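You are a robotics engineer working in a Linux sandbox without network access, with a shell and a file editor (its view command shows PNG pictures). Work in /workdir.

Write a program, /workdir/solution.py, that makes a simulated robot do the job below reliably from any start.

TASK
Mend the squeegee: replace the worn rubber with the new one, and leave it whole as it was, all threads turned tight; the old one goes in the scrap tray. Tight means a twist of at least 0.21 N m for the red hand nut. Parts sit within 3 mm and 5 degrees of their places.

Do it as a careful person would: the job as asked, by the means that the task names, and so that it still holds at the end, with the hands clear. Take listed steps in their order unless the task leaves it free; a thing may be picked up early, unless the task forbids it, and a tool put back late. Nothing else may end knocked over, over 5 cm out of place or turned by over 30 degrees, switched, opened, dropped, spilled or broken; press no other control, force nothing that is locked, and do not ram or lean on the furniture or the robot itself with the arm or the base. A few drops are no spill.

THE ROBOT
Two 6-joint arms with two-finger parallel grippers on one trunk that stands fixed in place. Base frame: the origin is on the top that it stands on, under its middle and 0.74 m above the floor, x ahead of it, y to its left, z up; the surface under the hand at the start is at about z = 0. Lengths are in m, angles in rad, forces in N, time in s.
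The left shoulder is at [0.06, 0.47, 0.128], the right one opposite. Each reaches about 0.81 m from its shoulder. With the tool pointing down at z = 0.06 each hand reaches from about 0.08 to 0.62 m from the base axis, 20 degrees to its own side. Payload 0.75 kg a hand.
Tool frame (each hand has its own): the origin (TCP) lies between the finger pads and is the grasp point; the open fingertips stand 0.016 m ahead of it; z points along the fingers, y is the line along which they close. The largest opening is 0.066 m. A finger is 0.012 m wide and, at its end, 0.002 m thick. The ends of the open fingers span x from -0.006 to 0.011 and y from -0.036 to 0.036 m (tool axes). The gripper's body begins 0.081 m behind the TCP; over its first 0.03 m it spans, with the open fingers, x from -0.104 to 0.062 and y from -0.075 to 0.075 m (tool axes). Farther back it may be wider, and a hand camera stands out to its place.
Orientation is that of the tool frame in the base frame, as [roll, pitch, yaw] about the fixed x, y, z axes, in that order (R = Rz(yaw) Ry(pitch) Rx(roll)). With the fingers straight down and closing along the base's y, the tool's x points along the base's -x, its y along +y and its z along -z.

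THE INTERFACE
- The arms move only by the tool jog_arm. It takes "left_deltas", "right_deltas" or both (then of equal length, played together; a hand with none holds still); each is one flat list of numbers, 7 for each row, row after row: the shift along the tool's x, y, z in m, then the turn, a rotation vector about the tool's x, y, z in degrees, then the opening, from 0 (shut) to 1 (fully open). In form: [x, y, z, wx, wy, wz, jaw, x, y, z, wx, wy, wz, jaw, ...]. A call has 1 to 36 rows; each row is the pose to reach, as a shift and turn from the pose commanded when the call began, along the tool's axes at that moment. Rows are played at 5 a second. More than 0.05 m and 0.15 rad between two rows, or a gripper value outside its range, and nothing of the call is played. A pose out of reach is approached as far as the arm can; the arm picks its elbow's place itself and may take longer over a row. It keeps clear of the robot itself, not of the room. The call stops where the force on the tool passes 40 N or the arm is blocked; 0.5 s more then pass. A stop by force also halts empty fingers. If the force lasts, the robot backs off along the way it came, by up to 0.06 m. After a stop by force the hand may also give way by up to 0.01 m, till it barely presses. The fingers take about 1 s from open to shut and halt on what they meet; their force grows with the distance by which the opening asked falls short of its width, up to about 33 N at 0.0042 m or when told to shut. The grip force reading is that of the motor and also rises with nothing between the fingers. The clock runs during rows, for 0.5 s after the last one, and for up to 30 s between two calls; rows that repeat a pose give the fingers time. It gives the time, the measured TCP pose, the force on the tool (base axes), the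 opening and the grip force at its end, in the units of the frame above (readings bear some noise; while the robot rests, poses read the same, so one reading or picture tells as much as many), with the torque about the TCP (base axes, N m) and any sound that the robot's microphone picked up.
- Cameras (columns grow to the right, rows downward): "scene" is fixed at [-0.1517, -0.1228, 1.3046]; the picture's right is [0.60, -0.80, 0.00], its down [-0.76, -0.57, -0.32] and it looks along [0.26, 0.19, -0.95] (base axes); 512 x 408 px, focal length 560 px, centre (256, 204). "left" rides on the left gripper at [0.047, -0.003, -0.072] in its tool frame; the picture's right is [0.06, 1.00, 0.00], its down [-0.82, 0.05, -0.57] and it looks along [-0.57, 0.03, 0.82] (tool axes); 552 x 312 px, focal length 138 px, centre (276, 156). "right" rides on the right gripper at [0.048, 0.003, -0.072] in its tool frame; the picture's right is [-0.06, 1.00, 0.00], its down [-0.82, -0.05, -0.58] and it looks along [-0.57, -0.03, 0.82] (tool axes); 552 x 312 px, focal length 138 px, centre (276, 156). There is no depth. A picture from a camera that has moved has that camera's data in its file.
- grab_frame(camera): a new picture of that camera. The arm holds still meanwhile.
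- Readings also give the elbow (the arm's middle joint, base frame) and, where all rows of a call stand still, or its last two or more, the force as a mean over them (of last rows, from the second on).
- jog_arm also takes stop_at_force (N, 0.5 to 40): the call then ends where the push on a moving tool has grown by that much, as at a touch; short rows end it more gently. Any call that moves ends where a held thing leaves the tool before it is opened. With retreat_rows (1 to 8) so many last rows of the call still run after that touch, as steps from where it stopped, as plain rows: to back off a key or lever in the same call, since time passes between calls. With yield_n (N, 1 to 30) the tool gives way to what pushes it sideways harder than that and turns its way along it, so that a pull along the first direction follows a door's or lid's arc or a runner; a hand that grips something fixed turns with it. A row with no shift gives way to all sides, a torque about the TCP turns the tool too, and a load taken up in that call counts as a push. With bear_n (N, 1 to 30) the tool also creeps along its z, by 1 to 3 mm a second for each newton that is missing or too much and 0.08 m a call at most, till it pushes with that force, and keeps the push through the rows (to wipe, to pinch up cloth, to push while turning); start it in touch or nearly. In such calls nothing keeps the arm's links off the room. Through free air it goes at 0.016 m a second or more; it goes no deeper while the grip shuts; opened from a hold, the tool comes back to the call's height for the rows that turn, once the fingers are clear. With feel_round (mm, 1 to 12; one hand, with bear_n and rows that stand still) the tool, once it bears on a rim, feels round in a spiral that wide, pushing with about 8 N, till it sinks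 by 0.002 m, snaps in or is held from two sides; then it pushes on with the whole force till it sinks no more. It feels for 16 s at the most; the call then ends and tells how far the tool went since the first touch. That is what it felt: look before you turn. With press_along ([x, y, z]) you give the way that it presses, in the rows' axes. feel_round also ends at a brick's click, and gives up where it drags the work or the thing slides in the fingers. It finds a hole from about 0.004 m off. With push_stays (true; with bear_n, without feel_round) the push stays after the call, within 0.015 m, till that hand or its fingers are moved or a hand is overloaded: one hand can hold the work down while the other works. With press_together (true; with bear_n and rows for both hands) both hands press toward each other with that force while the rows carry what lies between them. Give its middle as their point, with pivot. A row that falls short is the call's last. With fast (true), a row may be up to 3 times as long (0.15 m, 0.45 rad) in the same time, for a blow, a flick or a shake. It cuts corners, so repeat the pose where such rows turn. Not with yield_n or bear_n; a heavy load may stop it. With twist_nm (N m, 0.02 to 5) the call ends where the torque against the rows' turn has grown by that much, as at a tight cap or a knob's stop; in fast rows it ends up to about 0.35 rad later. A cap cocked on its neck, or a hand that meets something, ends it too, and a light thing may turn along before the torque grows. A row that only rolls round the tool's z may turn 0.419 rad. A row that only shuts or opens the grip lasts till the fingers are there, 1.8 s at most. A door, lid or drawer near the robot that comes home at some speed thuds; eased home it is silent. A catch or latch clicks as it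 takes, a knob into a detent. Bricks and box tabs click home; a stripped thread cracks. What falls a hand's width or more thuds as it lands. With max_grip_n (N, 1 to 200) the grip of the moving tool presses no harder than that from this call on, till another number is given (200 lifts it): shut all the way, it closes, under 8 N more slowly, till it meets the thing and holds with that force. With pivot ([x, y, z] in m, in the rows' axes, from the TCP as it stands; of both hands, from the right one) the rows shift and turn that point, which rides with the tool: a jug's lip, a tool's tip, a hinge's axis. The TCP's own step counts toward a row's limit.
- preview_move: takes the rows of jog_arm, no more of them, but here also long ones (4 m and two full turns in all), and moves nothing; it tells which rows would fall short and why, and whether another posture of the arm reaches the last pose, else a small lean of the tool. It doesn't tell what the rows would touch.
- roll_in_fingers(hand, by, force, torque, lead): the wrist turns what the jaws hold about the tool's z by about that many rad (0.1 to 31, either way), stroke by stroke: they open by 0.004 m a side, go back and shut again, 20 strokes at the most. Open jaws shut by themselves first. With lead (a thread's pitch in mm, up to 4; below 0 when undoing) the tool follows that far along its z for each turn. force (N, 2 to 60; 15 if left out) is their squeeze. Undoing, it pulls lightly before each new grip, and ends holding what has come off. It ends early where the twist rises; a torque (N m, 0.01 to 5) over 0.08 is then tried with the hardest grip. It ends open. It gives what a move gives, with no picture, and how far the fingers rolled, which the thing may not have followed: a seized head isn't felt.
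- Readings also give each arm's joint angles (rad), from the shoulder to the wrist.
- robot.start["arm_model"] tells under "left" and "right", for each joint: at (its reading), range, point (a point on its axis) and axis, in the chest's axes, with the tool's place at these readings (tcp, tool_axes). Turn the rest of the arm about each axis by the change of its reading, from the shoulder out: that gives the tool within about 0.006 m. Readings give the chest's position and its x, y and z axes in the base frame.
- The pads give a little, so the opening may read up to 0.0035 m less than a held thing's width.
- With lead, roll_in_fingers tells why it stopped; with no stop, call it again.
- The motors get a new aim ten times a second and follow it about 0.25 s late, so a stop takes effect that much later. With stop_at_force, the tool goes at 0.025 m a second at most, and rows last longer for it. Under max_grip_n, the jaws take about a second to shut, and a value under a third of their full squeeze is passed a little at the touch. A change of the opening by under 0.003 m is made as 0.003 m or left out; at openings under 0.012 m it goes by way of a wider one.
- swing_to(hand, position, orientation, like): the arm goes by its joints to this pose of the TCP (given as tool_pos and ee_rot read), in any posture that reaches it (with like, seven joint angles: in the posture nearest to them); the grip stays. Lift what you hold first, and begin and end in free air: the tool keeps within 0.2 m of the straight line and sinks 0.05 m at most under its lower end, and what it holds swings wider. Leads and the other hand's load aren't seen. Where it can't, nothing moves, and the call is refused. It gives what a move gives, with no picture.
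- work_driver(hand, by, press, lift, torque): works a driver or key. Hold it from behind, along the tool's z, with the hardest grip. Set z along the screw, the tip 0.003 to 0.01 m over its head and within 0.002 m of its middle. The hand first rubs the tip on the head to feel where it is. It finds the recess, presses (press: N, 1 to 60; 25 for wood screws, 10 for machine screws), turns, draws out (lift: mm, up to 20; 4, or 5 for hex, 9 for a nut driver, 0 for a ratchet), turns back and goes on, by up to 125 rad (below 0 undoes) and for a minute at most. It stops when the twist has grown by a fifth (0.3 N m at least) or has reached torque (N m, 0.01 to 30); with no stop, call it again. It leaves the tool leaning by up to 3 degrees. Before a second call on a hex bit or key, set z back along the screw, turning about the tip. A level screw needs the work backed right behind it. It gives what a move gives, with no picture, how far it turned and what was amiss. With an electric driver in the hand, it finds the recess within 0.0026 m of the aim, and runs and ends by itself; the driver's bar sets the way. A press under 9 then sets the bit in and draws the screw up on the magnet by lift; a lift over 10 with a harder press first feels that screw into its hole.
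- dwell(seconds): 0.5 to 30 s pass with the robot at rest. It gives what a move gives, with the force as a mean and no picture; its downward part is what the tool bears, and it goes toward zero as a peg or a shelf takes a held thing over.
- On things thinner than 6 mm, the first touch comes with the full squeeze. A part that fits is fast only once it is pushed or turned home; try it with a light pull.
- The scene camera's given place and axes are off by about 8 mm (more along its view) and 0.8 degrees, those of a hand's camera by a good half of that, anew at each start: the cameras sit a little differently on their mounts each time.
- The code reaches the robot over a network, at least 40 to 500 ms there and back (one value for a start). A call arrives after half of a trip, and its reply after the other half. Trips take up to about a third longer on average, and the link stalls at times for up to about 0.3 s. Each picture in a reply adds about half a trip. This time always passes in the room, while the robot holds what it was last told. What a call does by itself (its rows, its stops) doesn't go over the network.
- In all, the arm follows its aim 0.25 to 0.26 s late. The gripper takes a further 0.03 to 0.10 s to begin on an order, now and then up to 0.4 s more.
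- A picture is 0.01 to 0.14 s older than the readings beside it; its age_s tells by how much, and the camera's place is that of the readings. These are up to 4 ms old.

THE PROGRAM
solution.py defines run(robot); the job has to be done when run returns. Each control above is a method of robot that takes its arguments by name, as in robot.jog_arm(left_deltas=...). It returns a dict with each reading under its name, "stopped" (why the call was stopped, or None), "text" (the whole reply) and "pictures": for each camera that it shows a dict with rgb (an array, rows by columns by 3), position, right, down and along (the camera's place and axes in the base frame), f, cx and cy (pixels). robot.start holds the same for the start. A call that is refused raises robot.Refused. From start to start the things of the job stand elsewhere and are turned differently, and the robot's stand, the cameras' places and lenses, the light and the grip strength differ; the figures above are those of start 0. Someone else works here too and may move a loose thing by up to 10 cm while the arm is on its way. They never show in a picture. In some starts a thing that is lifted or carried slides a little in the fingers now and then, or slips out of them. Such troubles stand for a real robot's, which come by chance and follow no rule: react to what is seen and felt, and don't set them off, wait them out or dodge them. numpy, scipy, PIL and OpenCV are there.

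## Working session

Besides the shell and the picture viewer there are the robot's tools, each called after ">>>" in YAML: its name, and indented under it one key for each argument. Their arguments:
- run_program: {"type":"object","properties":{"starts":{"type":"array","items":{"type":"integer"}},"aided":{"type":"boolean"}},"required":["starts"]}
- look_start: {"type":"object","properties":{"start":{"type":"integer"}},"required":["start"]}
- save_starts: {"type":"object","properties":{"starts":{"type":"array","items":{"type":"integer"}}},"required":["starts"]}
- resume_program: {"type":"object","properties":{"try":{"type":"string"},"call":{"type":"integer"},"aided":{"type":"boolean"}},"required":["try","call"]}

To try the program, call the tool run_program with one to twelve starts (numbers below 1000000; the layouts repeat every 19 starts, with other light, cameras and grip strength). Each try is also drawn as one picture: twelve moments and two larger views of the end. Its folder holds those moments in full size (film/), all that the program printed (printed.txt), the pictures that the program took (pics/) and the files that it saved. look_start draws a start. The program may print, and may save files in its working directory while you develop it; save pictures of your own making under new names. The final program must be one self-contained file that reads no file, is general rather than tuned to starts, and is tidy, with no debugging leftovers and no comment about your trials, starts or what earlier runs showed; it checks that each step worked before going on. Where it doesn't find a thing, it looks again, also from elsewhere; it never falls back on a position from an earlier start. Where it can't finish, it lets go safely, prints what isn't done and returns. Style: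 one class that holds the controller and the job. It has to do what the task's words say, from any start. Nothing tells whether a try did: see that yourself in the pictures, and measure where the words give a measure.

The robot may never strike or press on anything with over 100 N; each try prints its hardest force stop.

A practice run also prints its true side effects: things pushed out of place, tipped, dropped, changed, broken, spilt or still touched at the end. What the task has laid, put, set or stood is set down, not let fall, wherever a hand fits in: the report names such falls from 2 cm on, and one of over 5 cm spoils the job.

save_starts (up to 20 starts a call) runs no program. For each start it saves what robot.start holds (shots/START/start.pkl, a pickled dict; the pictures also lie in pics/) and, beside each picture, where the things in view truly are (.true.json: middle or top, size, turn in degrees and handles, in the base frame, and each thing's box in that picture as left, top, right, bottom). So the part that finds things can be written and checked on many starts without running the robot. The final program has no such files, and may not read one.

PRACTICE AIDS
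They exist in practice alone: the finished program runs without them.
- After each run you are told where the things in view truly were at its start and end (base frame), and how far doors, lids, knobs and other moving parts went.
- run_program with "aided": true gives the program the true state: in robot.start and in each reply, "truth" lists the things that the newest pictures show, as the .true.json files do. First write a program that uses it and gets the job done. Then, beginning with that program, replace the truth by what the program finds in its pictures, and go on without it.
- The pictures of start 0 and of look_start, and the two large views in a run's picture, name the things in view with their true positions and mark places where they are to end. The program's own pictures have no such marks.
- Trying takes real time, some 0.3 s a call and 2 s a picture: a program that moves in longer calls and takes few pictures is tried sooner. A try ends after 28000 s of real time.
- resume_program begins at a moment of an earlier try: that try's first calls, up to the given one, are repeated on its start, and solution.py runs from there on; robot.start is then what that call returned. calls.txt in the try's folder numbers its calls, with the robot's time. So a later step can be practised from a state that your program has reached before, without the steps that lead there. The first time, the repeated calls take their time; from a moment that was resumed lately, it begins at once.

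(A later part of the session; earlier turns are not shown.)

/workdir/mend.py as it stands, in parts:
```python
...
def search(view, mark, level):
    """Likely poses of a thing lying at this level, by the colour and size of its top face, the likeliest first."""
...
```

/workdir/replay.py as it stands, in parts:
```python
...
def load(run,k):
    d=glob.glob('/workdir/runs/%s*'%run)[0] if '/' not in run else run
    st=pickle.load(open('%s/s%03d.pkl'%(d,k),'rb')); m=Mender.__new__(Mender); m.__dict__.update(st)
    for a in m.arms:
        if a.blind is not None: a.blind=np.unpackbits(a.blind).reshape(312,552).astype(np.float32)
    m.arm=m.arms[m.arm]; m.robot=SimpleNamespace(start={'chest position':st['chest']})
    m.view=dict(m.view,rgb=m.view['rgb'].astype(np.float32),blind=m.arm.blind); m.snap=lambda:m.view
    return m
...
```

>>> run_program:
  starts: [2012,2013,2014,2015,2016,2017,2018,2019,2020,2021,2022,2023]

```text
start 2012: the program ran to its end; ended at 1127 s after 645 calls; force stops 0; side effects: none; picture: runs/057_start2012/film.png
truly, at the start (base frame, m): new rubber middle [0.36, -0.32, 0.005], turned -8.0 degrees; clamp bar middle [0.23, -0.05, 0.035], turned -90.0 degrees; red hand nut middle [0.23, 0.005, 0.049], turned -90.0 degrees; red hand nut middle [0.23, -0.105, 0.049], turned -90.0 degrees; worn rubber middle [0.218, -0.05, 0.025], turned -90.0 degrees; scrap tray top [0.266, 0.261, 0.004], turned -84.0 degrees; leaflet middle [0.528, 0.029, 0.133], turned -88.0 degrees; squeegee handle middle [0.26, -0.05, 0.032], turned -90.0 degrees; scrap tray middle [0.266, 0.261, 0.015], turned -84.0 degrees
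truly, at the end (base frame, m): new rubber middle [0.219, -0.048, 0.024], turned -91.0 degrees; clamp bar middle [0.23, -0.049, 0.035], turned -91.0 degrees; red hand nut middle [0.231, 0.006, 0.049], turned -54.0 degrees; red hand nut middle [0.23, -0.104, 0.049], turned 117.0 degrees; worn rubber middle [0.268, 0.26, 0.009], turned -83.0 degrees; scrap tray top [0.266, 0.261, 0.004], turned -84.0 degrees; scrap tray middle [0.266, 0.261, 0.015], turned -84.0 degrees; squeegee handle middle [0.26, -0.049, 0.032], turned -90.0 degrees
The squeegee is mended.

start 2013: the program ran to its end; ended at 969 s after 319 calls; force stops 0; side effects: none; picture: runs/057_start2013/film.png
truly, at the start (base frame, m): new rubber middle [0.18, -0.298, 0.005], turned -119.0 degrees; clamp bar middle [0.28, 0.0, 0.035], turned -90.0 degrees; red hand nut middle [0.28, 0.055, 0.049], turned -90.0 degrees; red hand nut middle [0.28, -0.055, 0.049], turned -90.0 degrees; worn rubber middle [0.268, 0.0, 0.025], turned -90.0 degrees; scrap tray top [0.262, 0.316, 0.004], turned -112.0 degrees; squeegee handle middle [0.31, 0.0, 0.032], turned -90.0 degrees; scrap tray middle [0.262, 0.316, 0.015], turned -112.0 degrees; leaflet middle [0.588, -0.031, 0.133], turned -105.0 degrees
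truly, at the end (base frame, m): new rubber middle [0.18, -0.298, 0.005], turned -119.0 degrees; clamp bar middle [0.28, 0.0, 0.035], turned -90.0 degrees; red hand nut middle [0.28, 0.055, 0.049], turned -90.0 degrees; red hand nut middle [0.28, -0.055, 0.049], turned -90.0 degrees; worn rubber middle [0.268, 0.0, 0.025], turned -90.0 degrees; scrap tray top [0.262, 0.316, 0.004], turned -112.0 degrees; scrap tray middle [0.262, 0.316, 0.015], turned -112.0 degrees; squeegee handle middle [0.31, 0.0, 0.032], turned -90.0 degrees
make room : the tray is nowhere to be seen
make room : the tray is nowhere to be seen
make room : the tray is nowhere to be seen
make room : the tray is nowhere to be seen
make room : the tray is nowhere to be seen
make room : the tray is nowhere to be seen
make room : the tray is nowhere to be seen
make room : the tray is nowhere to be seen
make room : the tray is nowhere to be seen
make room : the tray is nowhere to be seen
Not done: make room, take off left nut, take off right nut, take off clamp bar, scrap worn rubber, put on new rubber, put on clamp bar, put on left nut, put on right nut.

start 2014: the program ran to its end; ended at 1103 s after 648 calls; force stops 0; side effects: none; picture: runs/057_start2014/film.png
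truly, at the start (base frame, m): new rubber middle [0.221, -0.138, 0.005], turned -168.0 degrees; clamp bar middle [0.23, 0.1, 0.035], turned -90.0 degrees; red hand nut middle [0.23, 0.155, 0.049], turned -90.0 degrees; red hand nut middle [0.23, 0.045, 0.049], turned -90.0 degrees; worn rubber middle [0.218, 0.1, 0.025], turned -90.0 degrees; scrap tray top [0.238, 0.424, 0.004], turned -93.0 degrees; yellow ink tub middle [0.65, -0.49, 0.04], turned -110.0 degrees; scrap tray middle [0.238, 0.424, 0.015], turned -93.0 degrees; blue ink tub middle [0.68, -0.36, 0.04], turned -78.0 degrees; squeegee handle middle [0.26, 0.1, 0.032], turned -90.0 degrees
truly, at the end (base frame, m): new rubber middle [0.219, 0.101, 0.024], turned -91.0 degrees; clamp bar middle [0.231, 0.1, 0.035], turned -91.0 degrees; red hand nut middle [0.231, 0.155, 0.049], turned 2.0 degrees; red hand nut middle [0.229, 0.045, 0.049], turned -44.0 degrees; worn rubber middle [0.233, 0.424, 0.009], turned -95.0 degrees; scrap tray top [0.233, 0.424, 0.004], turned -95.0 degrees; scrap tray middle [0.233, 0.424, 0.015], turned -95.0 degrees; squeegee handle middle [0.26, 0.1, 0.032], turned -91.0 degrees; yellow ink tub middle [0.65, -0.49, 0.04], turned -110.0 degrees
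The squeegee is mended.

start 2015: the program ran to its end; ended at 1080 s after 666 calls; force stops 0; side effects: none; picture: runs/057_start2015/film.png
truly, at the start (base frame, m): new rubber middle [0.157, -0.292, 0.005], turned -34.0 degrees; clamp bar middle [0.23, -0.05, 0.035], turned -90.0 degrees; red hand nut middle [0.23, 0.005, 0.049], turned -90.0 degrees; red hand nut middle [0.23, -0.105, 0.049], turned -90.0 degrees; worn rubber middle [0.218, -0.05, 0.025], turned -90.0 degrees; scrap tray top [0.243, 0.225, 0.004], turned -84.0 degrees; squeegee handle middle [0.26, -0.05, 0.032], turned -90.0 degrees; scrap tray middle [0.243, 0.225, 0.015], turned -84.0 degrees; leaflet middle [0.508, -0.135, 0.133], turned -100.0 degrees
truly, at the end (base frame, m): new rubber middle [0.218, -0.049, 0.024], turned -91.0 degrees; clamp bar middle [0.231, -0.051, 0.035], turned -90.0 degrees; red hand nut middle [0.231, 0.005, 0.049], turned -128.0 degrees; red hand nut middle [0.23, -0.105, 0.049], turned 77.0 degrees; worn rubber middle [0.238, 0.222, 0.009], turned -84.0 degrees; scrap tray top [0.238, 0.222, 0.004], turned -84.0 degrees; scrap tray middle [0.238, 0.222, 0.015], turned -84.0 degrees; leaflet middle [0.508, -0.135, 0.133], turned -100.0 degrees; squeegee handle middle [0.26, -0.05, 0.032], turned -91.0 degrees
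The squeegee is mended.

start 2016: the program ran to its end; ended at 1287 s after 664 calls; force stops 0; side effects: none; picture: runs/057_start2016/film.png
truly, at the start (base frame, m): new rubber middle [0.106, -0.129, 0.005], turned -21.0 degrees; clamp bar middle [0.28, 0.1, 0.035], turned -90.0 degrees; red hand nut middle [0.28, 0.155, 0.049], turned -90.0 degrees; red hand nut middle [0.28, 0.045, 0.049], turned -90.0 degrees; worn rubber middle [0.268, 0.1, 0.025], turned -90.0 degrees; scrap tray top [0.299, 0.376, 0.004], turned -89.0 degrees; squeegee handle middle [0.31, 0.1, 0.032], turned -90.0 degrees; scrap tray middle [0.299, 0.376, 0.015], turned -89.0 degrees; leaflet middle [0.596, 0.042, 0.133], turned -98.0 degrees
truly, at the end (base frame, m): new rubber middle [0.269, 0.099, 0.024], turned -90.0 degrees; clamp bar middle [0.281, 0.099, 0.035], turned -90.0 degrees; red hand nut middle [0.281, 0.155, 0.049], turned -38.0 degrees; red hand nut middle [0.281, 0.045, 0.049], turned -22.0 degrees; worn rubber middle [0.293, 0.375, 0.009], turned -89.0 degrees; scrap tray top [0.293, 0.375, 0.004], turned -89.0 degrees; scrap tray middle [0.293, 0.375, 0.015], turned -89.0 degrees; squeegee handle middle [0.311, 0.1, 0.032], turned -90.0 degrees
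scrap worn rubber: the worn rubber slipped out of the fingers
The squeegee is mended.

start 2017: the program ran to its end; ended at 1082 s after 641 calls; force stops 0; side effects: none; picture: runs/057_start2017/film.png
truly, at the start (base frame, m): new rubber middle [0.13, -0.181, 0.005], turned 111.0 degrees; clamp bar middle [0.23, -0.05, 0.035], turned -90.0 degrees; red hand nut middle [0.23, 0.005, 0.049], turned -90.0 degrees; red hand nut middle [0.23, -0.105, 0.049], turned -90.0 degrees; worn rubber middle [0.218, -0.05, 0.025], turned -90.0 degrees; scrap tray top [0.212, 0.279, 0.004], turned -104.0 degrees; leaflet middle [0.532, -0.008, 0.133], turned -87.0 degrees; squeegee handle middle [0.26, -0.05, 0.032], turned -90.0 degrees; scrap tray middle [0.212, 0.279, 0.015], turned -104.0 degrees
truly, at the end (base frame, m): new rubber middle [0.219, -0.048, 0.024], turned -91.0 degrees; clamp bar middle [0.231, -0.048, 0.035], turned -91.0 degrees; red hand nut middle [0.231, 0.006, 0.049], turned -34.0 degrees; red hand nut middle [0.23, -0.104, 0.049], turned 93.0 degrees; worn rubber middle [0.211, 0.278, 0.009], turned -104.0 degrees; scrap tray top [0.213, 0.279, 0.004], turned -104.0 degrees; scrap tray middle [0.213, 0.279, 0.015], turned -104.0 degrees; squeegee handle middle [0.26, -0.049, 0.032], turned -91.0 degrees
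The squeegee is mended.

start 2018: the program ran to its end; ended at 1177 s after 666 calls; force stops 0; side effects: none; picture: runs/057_start2018/film.png
truly, at the start (base frame, m): new rubber middle [0.144, -0.197, 0.005], turned 130.0 degrees; clamp bar middle [0.28, 0.0, 0.035], turned -90.0 degrees; red hand nut middle [0.28, 0.055, 0.049], turned -90.0 degrees; red hand nut middle [0.28, -0.055, 0.049], turned -90.0 degrees; worn rubber middle [0.268, 0.0, 0.025], turned -90.0 degrees; scrap tray top [0.313, 0.307, 0.004], turned -65.0 degrees; squeegee handle middle [0.31, 0.0, 0.032], turned -90.0 degrees; scrap tray middle [0.313, 0.307, 0.015], turned -65.0 degrees; leaflet middle [0.613, 0.049, 0.133], turned -99.0 degrees
truly, at the end (base frame, m): new rubber middle [0.268, 0.002, 0.024], turned -91.0 degrees; clamp bar middle [0.28, 0.002, 0.035], turned -91.0 degrees; red hand nut middle [0.281, 0.056, 0.049], turned 8.0 degrees; red hand nut middle [0.28, -0.054, 0.049], turned 78.0 degrees; worn rubber middle [0.314, 0.306, 0.009], turned -65.0 degrees; scrap tray top [0.313, 0.307, 0.004], turned -65.0 degrees; scrap tray middle [0.313, 0.307, 0.015], turned -65.0 degrees; squeegee handle middle [0.31, 0.001, 0.032], turned -91.0 degrees
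The squeegee is mended.

start 2019: the program ran to its end; ended at 1053 s after 651 calls; force stops 0; side effects: none; picture: runs/057_start2019/film.png
truly, at the start (base frame, m): new rubber middle [0.16, -0.177, 0.005], turned -82.0 degrees; clamp bar middle [0.28, -0.1, 0.035], turned -90.0 degrees; red hand nut middle [0.28, -0.045, 0.049], turned -90.0 degrees; red hand nut middle [0.28, -0.155, 0.049], turned -90.0 degrees; worn rubber middle [0.268, -0.1, 0.025], turned -90.0 degrees; scrap tray top [0.168, 0.184, 0.004], turned -70.0 degrees; squeegee handle middle [0.31, -0.1, 0.032], turned -90.0 degrees; leaflet middle [0.6, -0.079, 0.133], turned -78.0 degrees; scrap tray middle [0.168, 0.184, 0.015], turned -70.0 degrees
truly, at the end (base frame, m): new rubber middle [0.268, -0.099, 0.024], turned -91.0 degrees; clamp bar middle [0.281, -0.099, 0.035], turned -91.0 degrees; red hand nut middle [0.28, -0.044, 0.049], turned 90.0 degrees; red hand nut middle [0.279, -0.154, 0.049], turned 90.0 degrees; worn rubber middle [0.169, 0.186, 0.009], turned 110.0 degrees; scrap tray top [0.168, 0.184, 0.004], turned -70.0 degrees; scrap tray middle [0.168, 0.184, 0.015], turned -70.0 degrees; squeegee handle middle [0.31, -0.099, 0.032], turned -91.0 degrees
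The squeegee is mended.

start 2020: the program ran to its end; ended at 1223 s after 703 calls; force stops 0; side effects: none; picture: runs/057_start2020/film.png
truly, at the start (base frame, m): new rubber middle [0.162, -0.225, 0.005], turned -111.0 degrees; clamp bar middle [0.28, 0.1, 0.035], turned -90.0 degrees; red hand nut middle [0.28, 0.155, 0.049], turned -90.0 degrees; red hand nut middle [0.28, 0.045, 0.049], turned -90.0 degrees; worn rubber middle [0.268, 0.1, 0.025], turned -90.0 degrees; scrap tray top [0.285, 0.401, 0.004], turned -81.0 degrees; leaflet middle [0.55, 0.021, 0.133], turned -79.0 degrees; squeegee handle middle [0.31, 0.1, 0.032], turned -90.0 degrees; scrap tray middle [0.285, 0.401, 0.015], turned -81.0 degrees
truly, at the end (base frame, m): new rubber middle [0.27, 0.1, 0.024], turned -90.0 degrees; clamp bar middle [0.281, 0.098, 0.035], turned -90.0 degrees; red hand nut middle [0.281, 0.154, 0.049], turned -45.0 degrees; red hand nut middle [0.281, 0.044, 0.049], turned -17.0 degrees; worn rubber middle [0.291, 0.379, 0.009], turned -81.0 degrees; scrap tray top [0.288, 0.399, 0.004], turned -81.0 degrees; scrap tray middle [0.288, 0.399, 0.015], turned -81.0 degrees; squeegee handle middle [0.311, 0.099, 0.032], turned -90.0 degrees
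take off left nut: the left nut sticks on the studs
The squeegee is mended.

start 2021: the program ran to its end; ended at 6548 s after 1691 calls; force stops 0; side effects: none; picture: runs/057_start2021/film.png
truly, at the start (base frame, m): new rubber middle [0.174, -0.112, 0.005], turned -84.0 degrees; clamp bar middle [0.28, -0.1, 0.035], turned -90.0 degrees; red hand nut middle [0.28, -0.045, 0.049], turned -90.0 degrees; red hand nut middle [0.28, -0.155, 0.049], turned -90.0 degrees; worn rubber middle [0.268, -0.1, 0.025], turned -90.0 degrees; scrap tray top [0.198, 0.174, 0.004], turned -95.0 degrees; leaflet middle [0.511, -0.057, 0.133], turned -100.0 degrees; squeegee handle middle [0.31, -0.1, 0.032], turned -90.0 degrees; scrap tray middle [0.198, 0.174, 0.015], turned -95.0 degrees
truly, at the end (base frame, m): new rubber middle [0.269, -0.099, 0.025], turned -90.0 degrees; red hand nut middle [0.284, -0.318, 0.008], turned -109.0 degrees; red hand nut middle [0.187, -0.299, 0.008], turned -114.0 degrees; worn rubber middle [0.198, 0.172, 0.009], turned 84.0 degrees; scrap tray top [0.197, 0.173, 0.004], turned -96.0 degrees; scrap tray middle [0.197, 0.173, 0.015], turned -96.0 degrees; squeegee handle middle [0.31, -0.099, 0.032], turned -90.0 degrees; leaflet middle [0.511, -0.057, 0.133], turned -100.0 degrees
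put on clamp bar: the clamp bar is nowhere to be seen
put on clamp bar: the clamp bar is nowhere to be seen
put on clamp bar: the clamp bar is nowhere to be seen
put on clamp bar: the clamp bar is nowhere to be seen
put on clamp bar: the clamp bar is nowhere to be seen
put on clamp bar: the clamp bar is nowhere to be seen
put on clamp bar: the clamp bar is nowhere to be seen
put on clamp bar: the clamp bar is nowhere to be seen
put on clamp bar: the clamp bar is nowhere to be seen
put on clamp bar: the clamp bar is nowhere to be seen
Not done: put on clamp bar, put on left nut, put on right nut.

start 2022: the program ran to its end; ended at 1392 s after 792 calls; force stops 0; side effects: none; picture: runs/057_start2022/film.png
truly, at the start (base frame, m): new rubber middle [0.331, -0.478, 0.005], turned 129.0 degrees; clamp bar middle [0.28, -0.1, 0.035], turned -90.0 degrees; red hand nut middle [0.28, -0.045, 0.049], turned -90.0 degrees; red hand nut middle [0.28, -0.155, 0.049], turned -90.0 degrees; worn rubber middle [0.268, -0.1, 0.025], turned -90.0 degrees; scrap tray top [0.376, 0.221, 0.004], turned -96.0 degrees; leaflet middle [0.601, -0.238, 0.133], turned -109.0 degrees; scrap tray middle [0.376, 0.221, 0.015], turned -96.0 degrees; blue ink tub middle [0.73, -0.56, 0.04], turned -78.0 degrees; squeegee handle middle [0.31, -0.1, 0.032], turned -90.0 degrees; yellow ink tub middle [0.7, -0.69, 0.04], turned -110.0 degrees
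truly, at the end (base frame, m): new rubber middle [0.268, -0.098, 0.024], turned -92.0 degrees; clamp bar middle [0.28, -0.1, 0.035], turned -91.0 degrees; red hand nut middle [0.281, -0.044, 0.049], turned -144.0 degrees; red hand nut middle [0.279, -0.154, 0.049], turned 83.0 degrees; worn rubber middle [0.377, 0.221, 0.009], turned 84.0 degrees; scrap tray top [0.376, 0.221, 0.004], turned -96.0 degrees; scrap tray middle [0.376, 0.221, 0.015], turned -96.0 degrees; squeegee handle middle [0.31, -0.099, 0.032], turned -91.0 degrees; leaflet middle [0.601, -0.238, 0.133], turned -109.0 degrees
The squeegee is mended.

start 2023: the program ran to its end; ended at 1106 s after 661 calls; force stops 0; side effects: none; picture: runs/057_start2023/film.png
truly, at the start (base frame, m): new rubber middle [0.361, -0.394, 0.005], turned -21.0 degrees; clamp bar middle [0.28, -0.1, 0.035], turned -90.0 degrees; red hand nut middle [0.28, -0.045, 0.049], turned -90.0 degrees; red hand nut middle [0.28, -0.155, 0.049], turned -90.0 degrees; worn rubber middle [0.268, -0.1, 0.025], turned -90.0 degrees; scrap tray top [0.173, 0.181, 0.004], turned -87.0 degrees; squeegee handle middle [0.31, -0.1, 0.032], turned -90.0 degrees; scrap tray middle [0.173, 0.181, 0.015], turned -87.0 degrees; leaflet middle [0.539, -0.075, 0.133], turned -77.0 degrees
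truly, at the end (base frame, m): new rubber middle [0.268, -0.098, 0.024], turned -91.0 degrees; clamp bar middle [0.28, -0.099, 0.035], turned -90.0 degrees; red hand nut middle [0.281, -0.044, 0.049], turned 80.0 degrees; red hand nut middle [0.28, -0.154, 0.049], turned -134.0 degrees; worn rubber middle [0.173, 0.183, 0.009], turned 93.0 degrees; scrap tray top [0.173, 0.181, 0.004], turned -87.0 degrees; scrap tray middle [0.173, 0.181, 0.015], turned -87.0 degrees; squeegee handle middle [0.31, -0.099, 0.032], turned -91.0 degrees; leaflet middle [0.539, -0.075, 0.133], turned -77.0 degrees
The squeegee is mended.
```

```bash
cd /workdir && ls runs/057_start2013/pics | head -80 | tr '\n' ' '; echo; ls runs/057_start2013/pics | wc -l; ls runs/057_start2021/pics | wc -l; cat replay.py; cat tmp/t3.py; cat montage.py
```

```text
000_left.json 000_left.png 000_right.json 000_right.png 000_scene.json 000_scene.png 005_left.json 005_left.png 007_left.json 007_left.png 010_left.json 010_left.png 012_left.json 012_left.png 015_left.json 015_left.png 019_left.json 019_left.png 026_right.json 026_right.png 028_right.json 028_right.png 031_right.json 031_right.png 033_right.json 033_right.png 036_right.json 036_right.png 040_right.json 040_right.png 043_right.json 043_right.png 047_left.json 047_left.png 052_right.json 052_right.png 057_right.json 057_right.png 060_right.json 060_right.png 064_right.json 064_right.png 068_right.json 068_right.png 072_left.json 072_left.png 075_left.json 075_left.png 077_left.json 077_left.png 081_left.json 081_left.png 085_right.json 085_right.png 089_right.json 089_right.png 091_right.json 091_right.png 095_right.json 095_right.png 099_right.json 099_right.png 103_left.json 103_left.png 105_left.json 105_left.png 107_left.json 107_left.png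 110_left.json 110_left.png 115_right.json 115_right.png 118_right.json 118_right.png 121_right.json 121_right.png 124_right.json 124_right.png 127_right.json 127_right.png 
248
1184
import sys,glob; sys.path.insert(0,'/workdir')
from dev import *
def load(run,k):
    d=glob.glob('/workdir/runs/%s*'%run)[0] if '/' not in run else run
    st=pickle.load(open('%s/s%03d.pkl'%(d,k),'rb')); m=Mender.__new__(Mender); m.__dict__.update(st)
    for a in m.arms:
        if a.blind is not None: a.blind=np.unpackbits(a.blind).reshape(312,552).astype(np.float32)
    m.arm=m.arms[m.arm]; m.robot=SimpleNamespace(start={'chest position':st['chest']})
    m.view=dict(m.view,rgb=m.view['rgb'].astype(np.float32),blind=m.arm.blind); m.snap=lambda:m.view
    return m
def sheet(ims,out,cols=2,labels=None):
    ims=list(ims)
    for i,l in zip(ims,labels or []): cv2.putText(i,l,(4,i.shape[0]-6),0,.55,(255,0,255),1,cv2.LINE_AA)
    while len(ims)%cols: ims.append(ims[0]*0)
    cv2.imwrite(out,np.vstack([np.hstack(ims[i:i+cols]) for i in range(0,len(ims),cols)]))
if __name__=='__main__':
    ims=[];labels=[]; sc=float(sys.argv[1]); cols=int(sys.argv[2])
    for a in sys.argv[3:]:
        run,k,*name=a.split(':'); m=load(run,int(k)); g={}
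        if name and name[0]=='raw': ims.append(draw(m.view,None,sc)); labels.append(a); continue
        if name:
            n=[x for x in SHAPES if x.startswith(name[0])][0]; c=search(m.view,n,0); print(n,[(T[:2,3]*1000,np.degrees(heading(T)).round()) for T in c]); g={n:c[0]} if c else {}
        r=m.match(m.view,({m.held:SLIDE} if m.held else {})|{n:leeway(4,3) for n in g},g); print(a,m.n,{n:(round(float(r.share[n]),2),round(float(r.sure[n]),2)) for n in r.share if r.share[n]})
        ims.append(draw(m.view,r.found,sc)); labels.append(a)
    sheet(ims,'/workdir/tmp/v.png',cols,labels)
from replay import *
import time
def D(run,k):
    m=load(run,k); m.__class__=Dev; m.robot.n=m.n; m.robot.truth=m.truth; m.k=k; m.j=0; m.failed=getattr(m,'failed',[]); return m
if __name__=='__main__':
  for run,k,name in [('023_start10',66,'worn rubber'),('023_start10',70,'worn rubber'),('023_start7',67,'worn rubber'),('023_start7',70,'worn rubber'),('023_start13',32,'left nut'),('023_start13',34,'left nut'),('026',3,'left nut'),('026',2,'left nut'),('026',1,'left nut')]:
    m=D(run,k); m.at.pop(name,None); m.lost.pop(name,None)
    if run.endswith('t7'): m.at.pop('tray',None); m.adopt(m.identify(m.view,'tray',flat(.2,.6)))
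    r=m.identify(m.view,name,flat(.2,.6))
    if r.merit>.6:
        m.adopt(r); goal=m.at['tray']@flat(.012,0,.004) if 'rubber' in name else m.at['handle']@lifted(SEATS[name],.007)
        if 'rubber' in name: print(m.in_tray(name))
        for spot in chain([goal],m.stopovers(name,goal)):
            a,g=m.plan(name,spot)
            if a: break
import cv2, numpy as np, sys
def mont(files, out, cols=2, sc=1.0):
    ims=[cv2.imread(f) if isinstance(f,str) else f for f in files]
    ims=[cv2.resize(i,None,fx=sc,fy=sc,interpolation=cv2.INTER_CUBIC if sc>=1 else cv2.INTER_AREA) for i in ims]
    h=max(i.shape[0] for i in ims); w=max(i.shape[1] for i in ims)
    rows=(len(ims)+cols-1)//cols
    M=np.zeros((rows*h,cols*w,3),np.uint8)
    for k,i in enumerate(ims):
        r,c=divmod(k,cols); M[r*h:r*h+i.shape[0],c*w:c*w+i.shape[1]]=i
        if isinstance(files[k],str): cv2.putText(M,files[k].split('/')[-1][:-4],(c*w+3,r*h+i.shape[0]-5),0,0.45,(255,0,255),1)
    cv2.imwrite(out,M)
if __name__=='__main__':
    mont(sys.argv[4:],sys.argv[1],int(sys.argv[2]),float(sys.argv[3]))
```

View /workdir/runs/057_start2013/film.png

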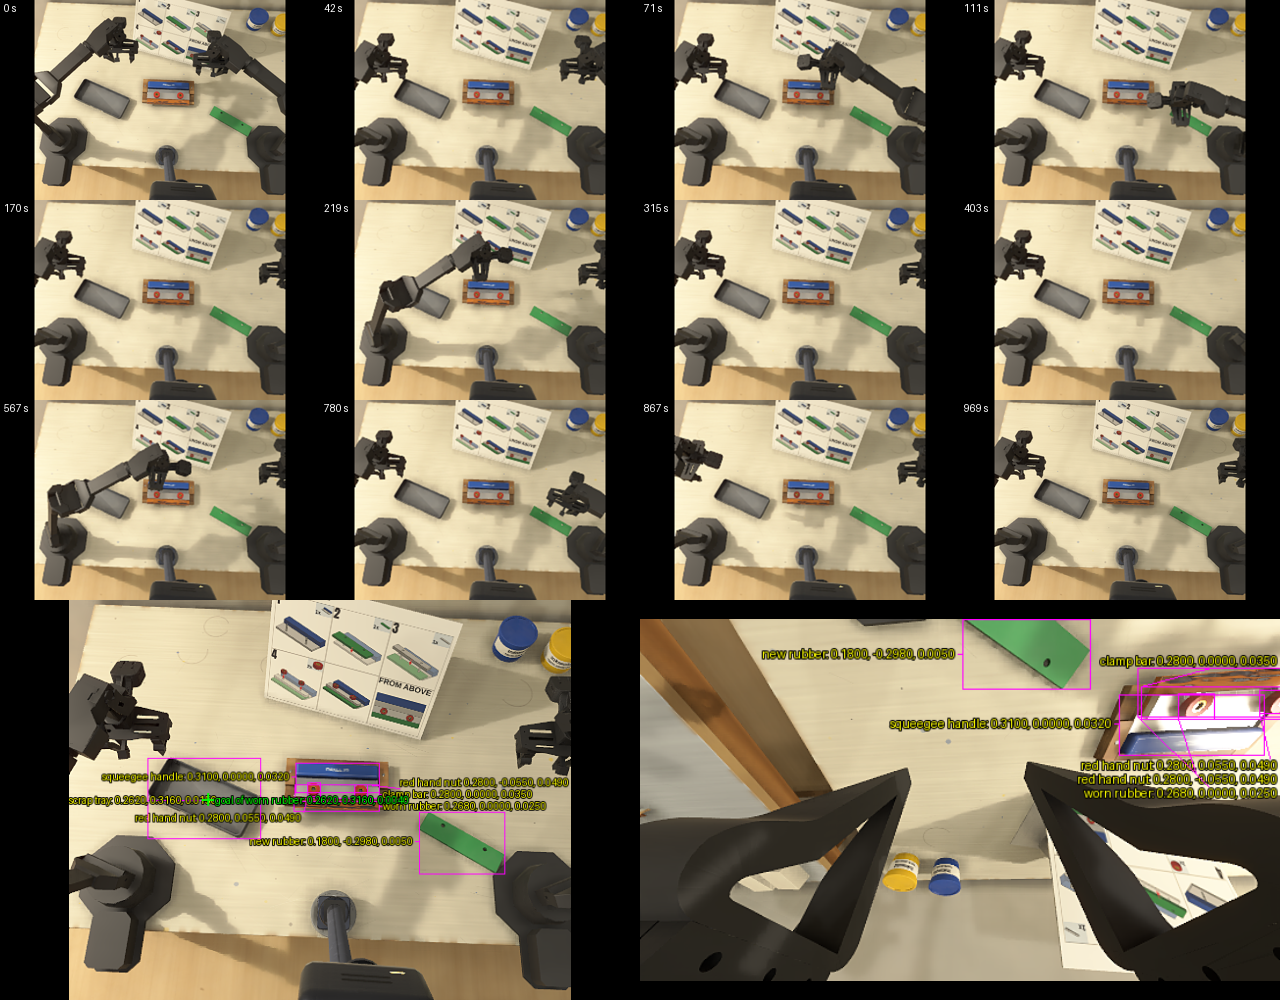

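View /workdir/runs/057_start2021/film.png

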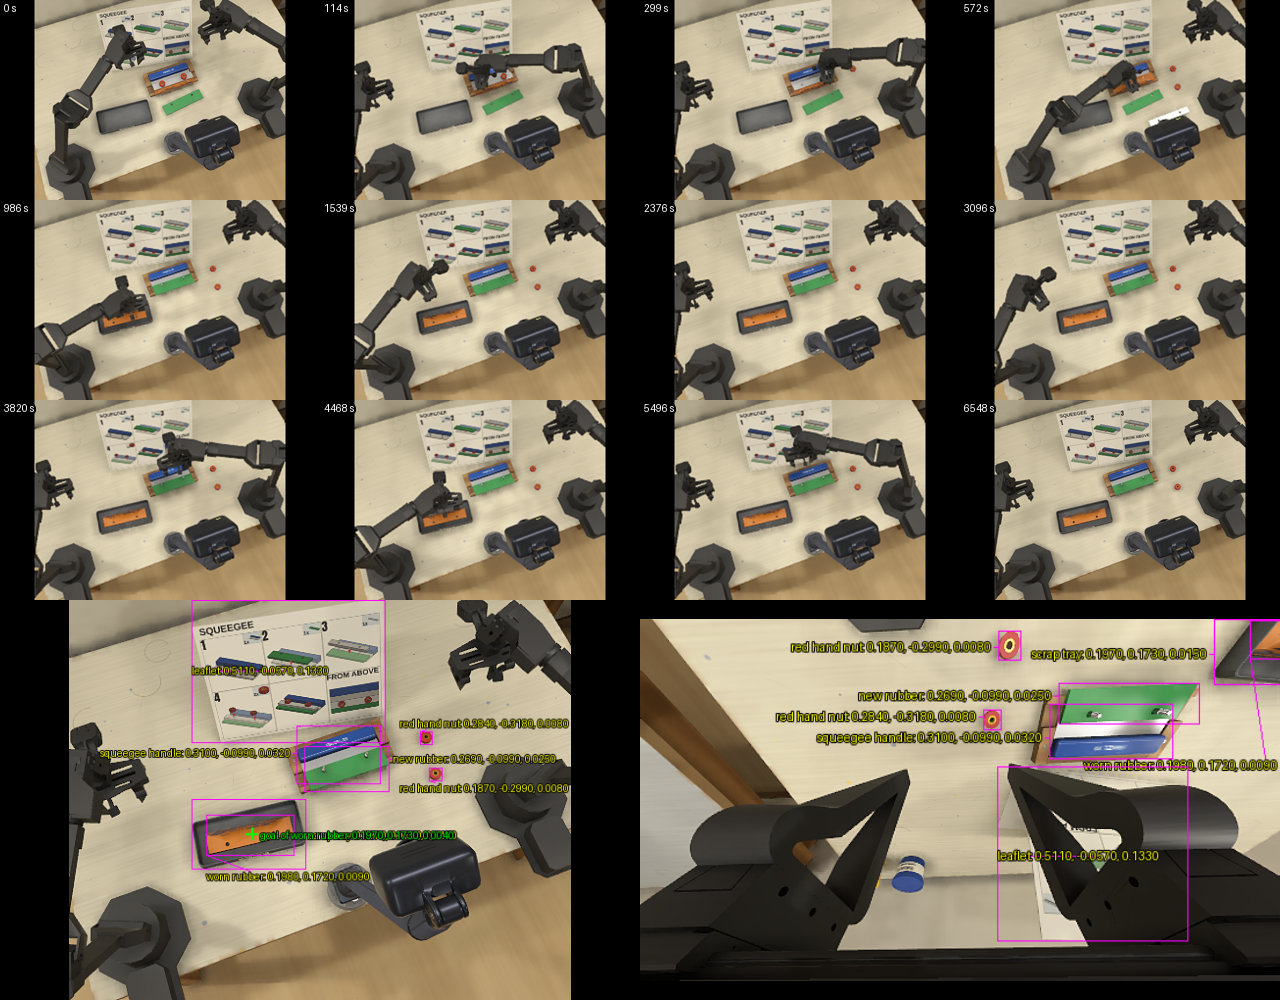

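```bash
cd /workdir && R=runs/057_start2013/pics && python3 montage.py tmp/v.png 3 0.9 $R/{005,007,010,072,075,077,081,103,105}_left.png && R=runs/057_start2021/pics && python3 - <<'E'
import json,glob
for f in sorted(glob.glob('/workdir/runs/057_start2021/pics/*.json'),key=lambda f:int(f.split('/')[-1].split('_')[0])):
    n=int(f.split('/')[-1].split('_')[0])
    if 215<n<300 or 370<n<560:
        j=json.load(open(f)); print(f.split('/')[-1][:-5],[round(x,2) for x in j['position']],end=' | ')
E
```

```text
219_right [0.3, -0.11, 0.14] | 225_right [0.32, -0.12, 0.14] | 228_right [0.32, -0.12, 0.15] | 231_right [0.32, -0.12, 0.16] | 235_right [0.14, -0.33, 0.16] | 239_right [0.15, -0.33, 0.1] | 249_right [0.27, -0.14, 0.16] | 252_right [0.27, -0.14, 0.14] | 258_right [0.27, -0.14, 0.12] | 260_right [0.27, -0.14, 0.12] | 263_right [0.27, -0.14, 0.12] | 267_right [0.27, -0.14, 0.14] | 270_right [0.27, -0.14, 0.15] | 273_right [0.27, -0.14, 0.16] | 275_right [0.05, -0.24, 0.16] | 277_right [0.05, -0.24, 0.1] | 288_left [0.18, 0.15, 0.22] | 293_left [0.27, -0.13, 0.16] | 298_left [0.27, -0.12, 0.14] | 373_right [0.26, -0.14, 0.16] | 377_right [0.26, -0.14, 0.15] | 395_right [0.26, -0.14, 0.16] | 400_right [0.09, -0.18, 0.24] | 403_right [0.05, -0.24, 0.16] | 407_right [0.05, -0.24, 0.11] | 411_right [0.09, -0.17, 0.24] | 414_left [0.19, 0.13, 0.25] | 416_left [0.19, 0.14, 0.22] | 420_right [0.09, -0.19, 0.33] | 423_left [0.18, 0.13, 0.23] | 425_left [0.09, 0.15, 0.26] | 430_left [0.1, 0.65, 0.22] | 434_right [0.13, -0.19, 0.33] | 436_right [0.09, -0.16, 0.24] | 439_right [0.31, -0.09, 0.27] | 441_right [0.24, -0.09, 0.23] | 444_right [0.29, -0.31, 0.33] | 447_right [0.09, -0.14, 0.23] | 450_right [0.3, -0.05, 0.27] | 452_right [0.28, -0.07, 0.23] | 454_right [0.26, -0.11, 0.34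] | 457_right [0.09, -0.14, 0.24] | 461_left [0.17, 0.11, 0.26] | 464_left [0.12, 0.14, 0.22] | 467_right [0.31, -0.45, 0.33] | 470_right [0.3, -0.08, 0.23] | 472_right [0.23, -0.08, 0.27] | 476_left [0.21, 0.14, 0.22] | 478_left [0.27, 0.09, 0.33] | 480_left [0.1, 0.16, 0.23] | 482_left [0.09, 0.14, 0.26] | 484_left [0.11, 0.15, 0.22] | 487_left [0.16, 0.2, 0.33] | 491_right [0.1, -0.13, 0.23] | 493_right [0.23, -0.07, 0.27] | 496_left [0.18, 0.13, 0.22] | 500_left [0.26, 0.28, 0.33] | 502_left [0.27, 0.49, 0.33] | 505_left [0.2, 0.19, 0.23] | 507_left [0.19, 0.13, 0.26] | 509_left [0.12, 0.16, 0.22] | 511_left [0.1, 0.15, 0.23] | 514_left [0.1, 0.15, 0.33] | 518_right [0.1, -0.14, 0.23] | 522_left [0.09, 0.13, 0.26] | 524_left [0.15, 0.2, 0.33] | 526_left [0.27, 0.26, 0.33] | 530_right [0.09, -0.15, 0.23] | 532_right [0.22, -0.06, 0.27] | 535_left [0.14, 0.15, 0.22] | 537_left [0.27, 0.07, 0.33] | 539_left [0.13, 0.15, 0.23] | 541_left [0.17, 0.13, 0.26] | 544_left [0.12, 0.14, 0.22] | 547_right [0.27, -0.08, 0.33] | 550_left [0.2, 0.52, 0.23] | 553_left [0.19, 0.19, 0.26] | 555_left [0.12, 0.14, 0.22] | 558_left [0.25, 0.5, 0.33] | 
```

View /workdir/tmp/v.png

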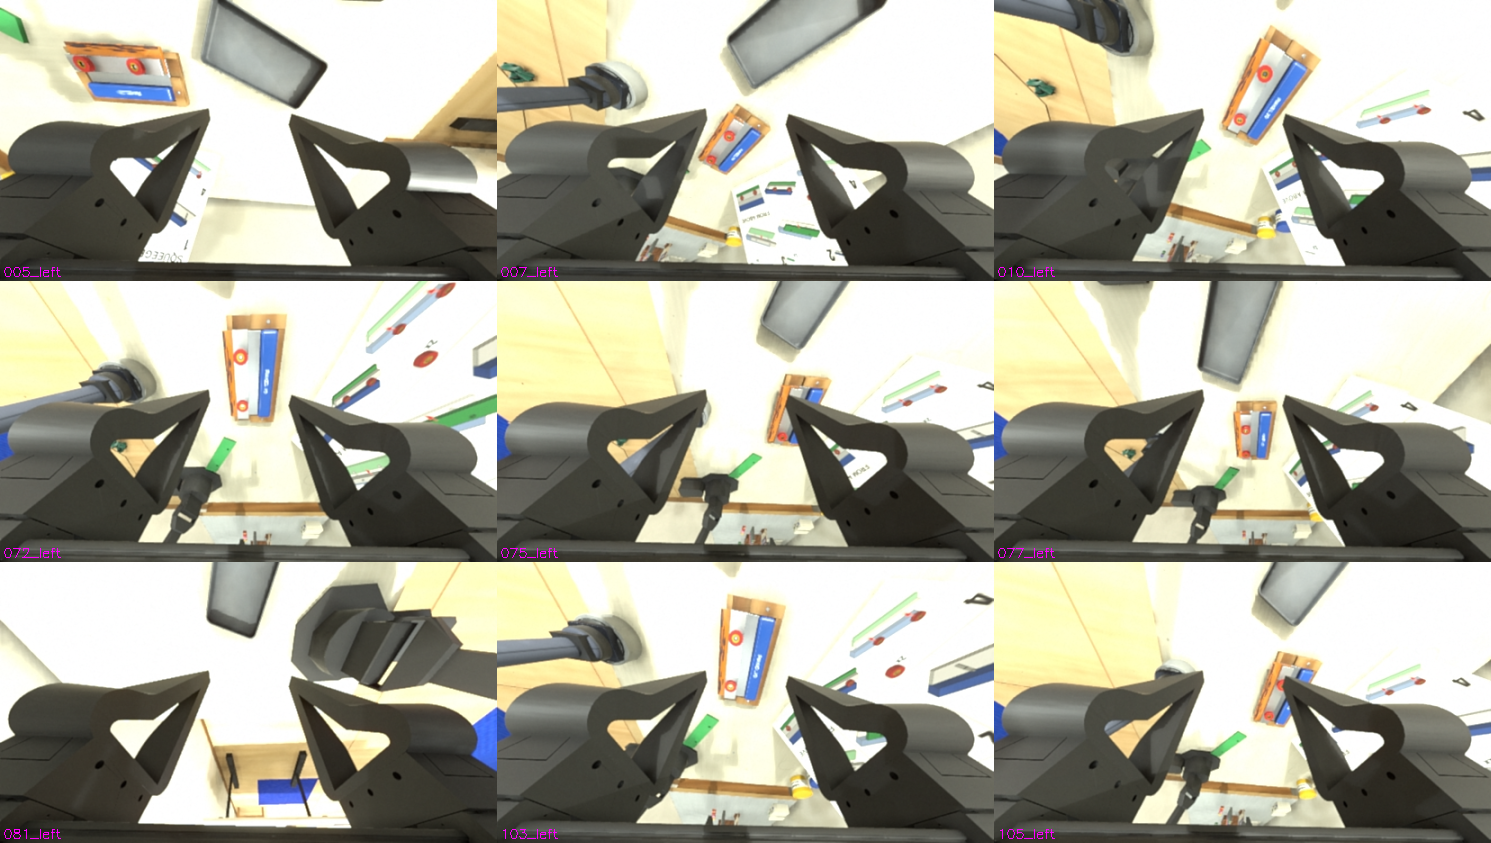

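```bash
cd /workdir && R=runs/057_start2021/pics && python3 montage.py tmp/v.png 3 0.9 $R/{275,277,400,403,407,411,420,434,436}_right.png
```

```text
(no output)
```

View /workdir/tmp/v.png

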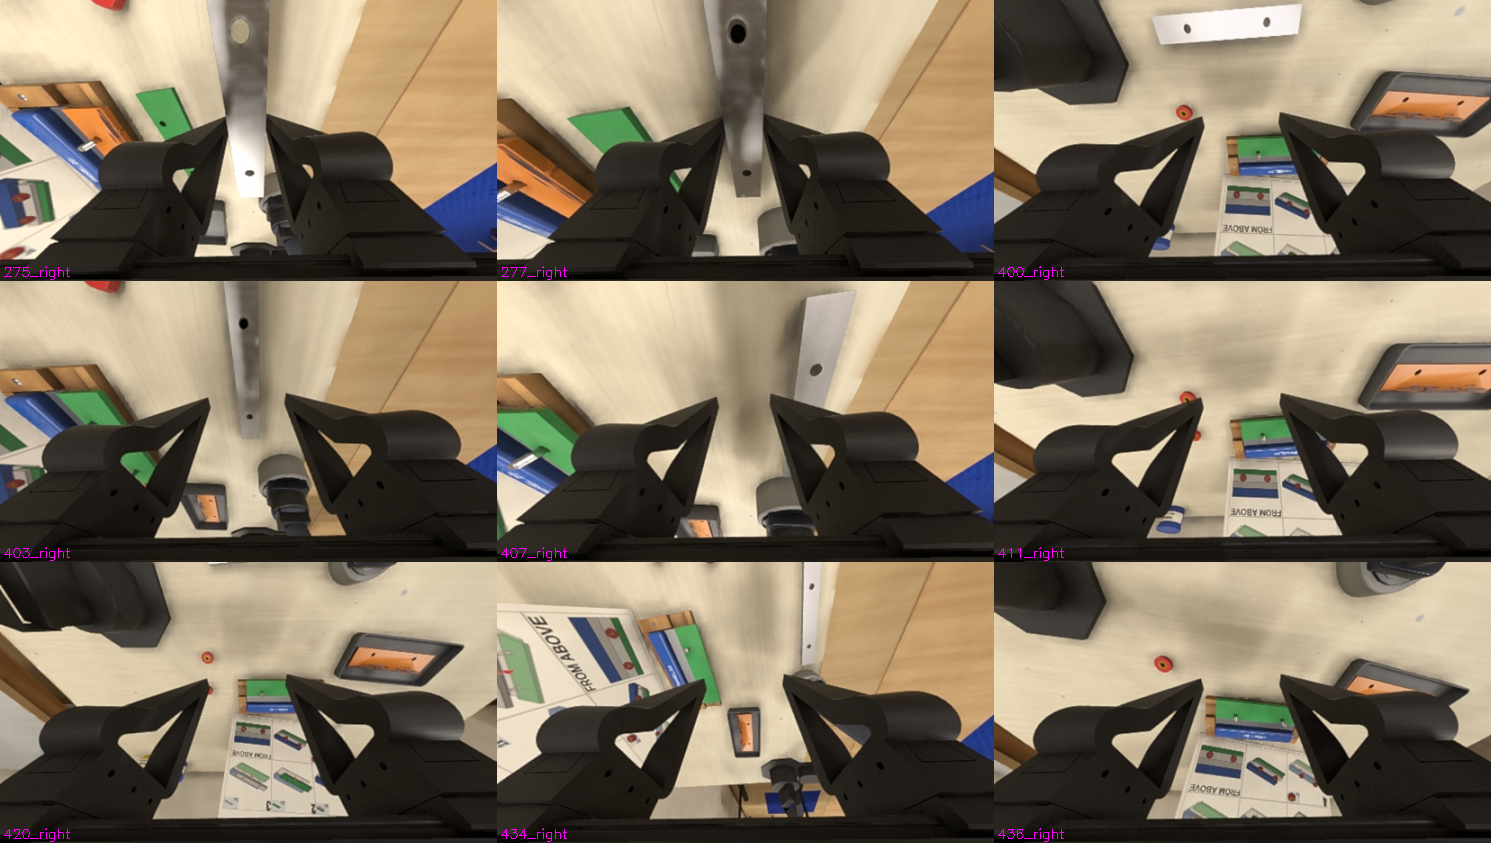

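```bash
cd /workdir && cat > tmp/expo.py <<'E'
import glob,sys,cv2,numpy as np,re
rows={}
for f in glob.glob('/workdir/runs/*/pics/000_left.png')+glob.glob('/workdir/shots/*/pics/*left.png'):
    s=int(re.search(r'start(\d+)|shots/(\d+)',f).group(0).replace('start','').replace('shots/',''))
    if s in rows: continue
    r=[]
    for c in ('left','right'):
        try: im=cv2.imread(f.replace('left',c))[:,:,::-1].astype(float)
        except TypeError: r=None; break
        p=im[:110].reshape(-1,3); l=p.mean(1); t=np.median(p[l>=np.median(l)],axis=0)
        r.append((t,(p.min(1)>250).mean()))
    if r: rows[s]=r
L=[(t.mean(),s,c,t,sat) for s,r in rows.items() for c,(t,sat) in zip('LR',r)]
L.sort(key=lambda x:(x[0],x[4])); print(len(rows),'starts')
n=int(sys.argv[1])
for x in L[:n]+L[-2*n:]: print('%5d %s %s sat %.2f'%(x[1],x[2],x[3],x[4]))
print('percentiles',np.percentile([x[0] for x in L],[1,5,25,50,75,95,99]).round())
tt=np.array([np.log(x[3]+12)[[0,2]]-np.log(x[3]+12)[1] for x in L]); print('tint',np.percentile(tt,[0,5,50,95,100],axis=0).round(2).T)
E
python3 tmp/expo.py 8; ls shots | wc -l; ls shots/400 shots/400/pics
```

```text
161 starts
  369 R [168. 157. 131.] sat 0.00
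  318 R [177. 161. 129.] sat 0.00
  222 L [170. 163. 140.] sat 0.00
 1010 R [187. 163. 131.] sat 0.00
  321 R [182. 167. 136.] sat 0.00
  524 R [188. 169. 131.] sat 0.00
  404 R [182. 167. 139.] sat 0.00
 2005 L [179. 171. 145.] sat 0.00
  403 L [255. 242. 211.] sat 0.00
  313 R [254. 249. 208.] sat 0.01
 2010 L [255. 249. 208.] sat 0.06
  118 R [255. 254. 204.] sat 0.06
 2020 L [253. 248. 216.] sat 0.07
 1002 L [255. 254. 209.] sat 0.00
  112 R [255. 253. 212.] sat 0.03
  106 L [253. 252. 220.] sat 0.00
  316 L [255. 253. 217.] sat 0.01
  411 L [255. 254. 219.] sat 0.00
    1 R [255. 255. 222.] sat 0.00
  202 L [254. 254. 233.] sat 0.04
  316 R [255. 255. 232.] sat 0.02
 1008 L [255. 254. 242.] sat 0.16
 1006 L [255. 255. 253.] sat 0.32
 2013 L [255. 255. 255.] sat 0.39
percentiles [161. 170. 188. 200. 214. 236. 247.]
tint [[-0.02  0.    0.05  0.1   0.18]
 [-0.26 -0.2  -0.15 -0.09  0.  ]]
39
shots/400:
pics
start.pkl

shots/400/pics:
000_left.json
000_left.png
000_left.true.json
000_right.json
000_right.png
000_right.true.json
000_scene.json
000_scene.png
000_scene.true.json
```

>>> save_starts:
  starts: [3000,3001,3002,3003,3004,3005,3006,3007,3008,3009,3010,3011,3012,3013,3014,3015,3016,3017,3018,3019]

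```text
shots/3000: start.pkl, pics/000_scene.true.json, pics/000_right.true.json, pics/000_left.true.json
shots/3001: start.pkl, pics/000_scene.true.json, pics/000_right.true.json, pics/000_left.true.json
shots/3002: start.pkl, pics/000_scene.true.json, pics/000_right.true.json, pics/000_left.true.json
shots/3003: start.pkl, pics/000_scene.true.json, pics/000_right.true.json, pics/000_left.true.json
shots/3004: start.pkl, pics/000_scene.true.json, pics/000_right.true.json, pics/000_left.true.json
shots/3005: start.pkl, pics/000_scene.true.json, pics/000_right.true.json, pics/000_left.true.json
shots/3006: start.pkl, pics/000_scene.true.json, pics/000_right.true.json, pics/000_left.true.json
shots/3007: start.pkl, pics/000_scene.true.json, pics/000_right.true.json, pics/000_left.true.json
shots/3008: start.pkl, pics/000_scene.true.json, pics/000_right.true.json, pics/000_left.true.json
shots/3009: start.pkl, pics/000_scene.true.json, pics/000_right.true.json, pics/000_left.true.json
shots/3010: start.pkl, pics/000_scene.true.json, pics/000_right.true.json, pics/000_left.true.json
shots/3011: start.pkl, pics/000_scene.true.json, pics/000_right.true.json, pics/000_left.true.json
shots/3012: start.pkl, pics/000_scene.true.json, pics/000_right.true.json, pics/000_left.true.json
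shots/3013: start.pkl, pics/000_scene.true.json, pics/000_right.true.json, pics/000_left.true.json
shots/3014: start.pkl, pics/000_scene.true.json, pics/000_right.true.json, pics/000_left.true.json
shots/3015: start.pkl, pics/000_scene.true.json, pics/000_right.true.json, pics/000_left.true.json
shots/3016: start.pkl, pics/000_scene.true.json, pics/000_right.true.json, pics/000_left.true.json
shots/3017: start.pkl, pics/000_scene.true.json, pics/000_right.true.json, pics/000_left.true.json
shots/3018: start.pkl, pics/000_scene.true.json, pics/000_right.true.json, pics/000_left.true.json
shots/3019: start.pkl, pics/000_scene.true.json, pics/000_right.true.json, pics/000_left.true.json
```

>>> save_starts:
  starts: [3020,3021,3022,3023,3024,3025,3026,3027,3028,3029,3030,3031,3032,3033,3034,3035,3036,3037,3038,3039]

```text
shots/3020: start.pkl, pics/000_scene.true.json, pics/000_right.true.json, pics/000_left.true.json
shots/3021: start.pkl, pics/000_scene.true.json, pics/000_right.true.json, pics/000_left.true.json
shots/3022: start.pkl, pics/000_scene.true.json, pics/000_right.true.json, pics/000_left.true.json
shots/3023: start.pkl, pics/000_scene.true.json, pics/000_right.true.json, pics/000_left.true.json
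shots/3024: start.pkl, pics/000_scene.true.json, pics/000_right.true.json, pics/000_left.true.json
shots/3025: start.pkl, pics/000_scene.true.json, pics/000_right.true.json, pics/000_left.true.json
shots/3026: start.pkl, pics/000_scene.true.json, pics/000_right.true.json, pics/000_left.true.json
shots/3027: start.pkl, pics/000_scene.true.json, pics/000_right.true.json, pics/000_left.true.json
shots/3028: start.pkl, pics/000_scene.true.json, pics/000_right.true.json, pics/000_left.true.json
shots/3029: start.pkl, pics/000_scene.true.json, pics/000_right.true.json, pics/000_left.true.json
shots/3030: start.pkl, pics/000_scene.true.json, pics/000_right.true.json, pics/000_left.true.json
shots/3031: start.pkl, pics/000_scene.true.json, pics/000_right.true.json, pics/000_left.true.json
shots/3032: start.pkl, pics/000_scene.true.json, pics/000_right.true.json, pics/000_left.true.json
shots/3033: start.pkl, pics/000_scene.true.json, pics/000_right.true.json, pics/000_left.true.json
shots/3034: start.pkl, pics/000_scene.true.json, pics/000_right.true.json, pics/000_left.true.json
shots/3035: start.pkl, pics/000_scene.true.json, pics/000_right.true.json, pics/000_left.true.json
shots/3036: start.pkl, pics/000_scene.true.json, pics/000_right.true.json, pics/000_left.true.json
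shots/3037: start.pkl, pics/000_scene.true.json, pics/000_right.true.json, pics/000_left.true.json
shots/3038: start.pkl, pics/000_scene.true.json, pics/000_right.true.json, pics/000_left.true.json
shots/3039: start.pkl, pics/000_scene.true.json, pics/000_right.true.json, pics/000_left.true.json
```

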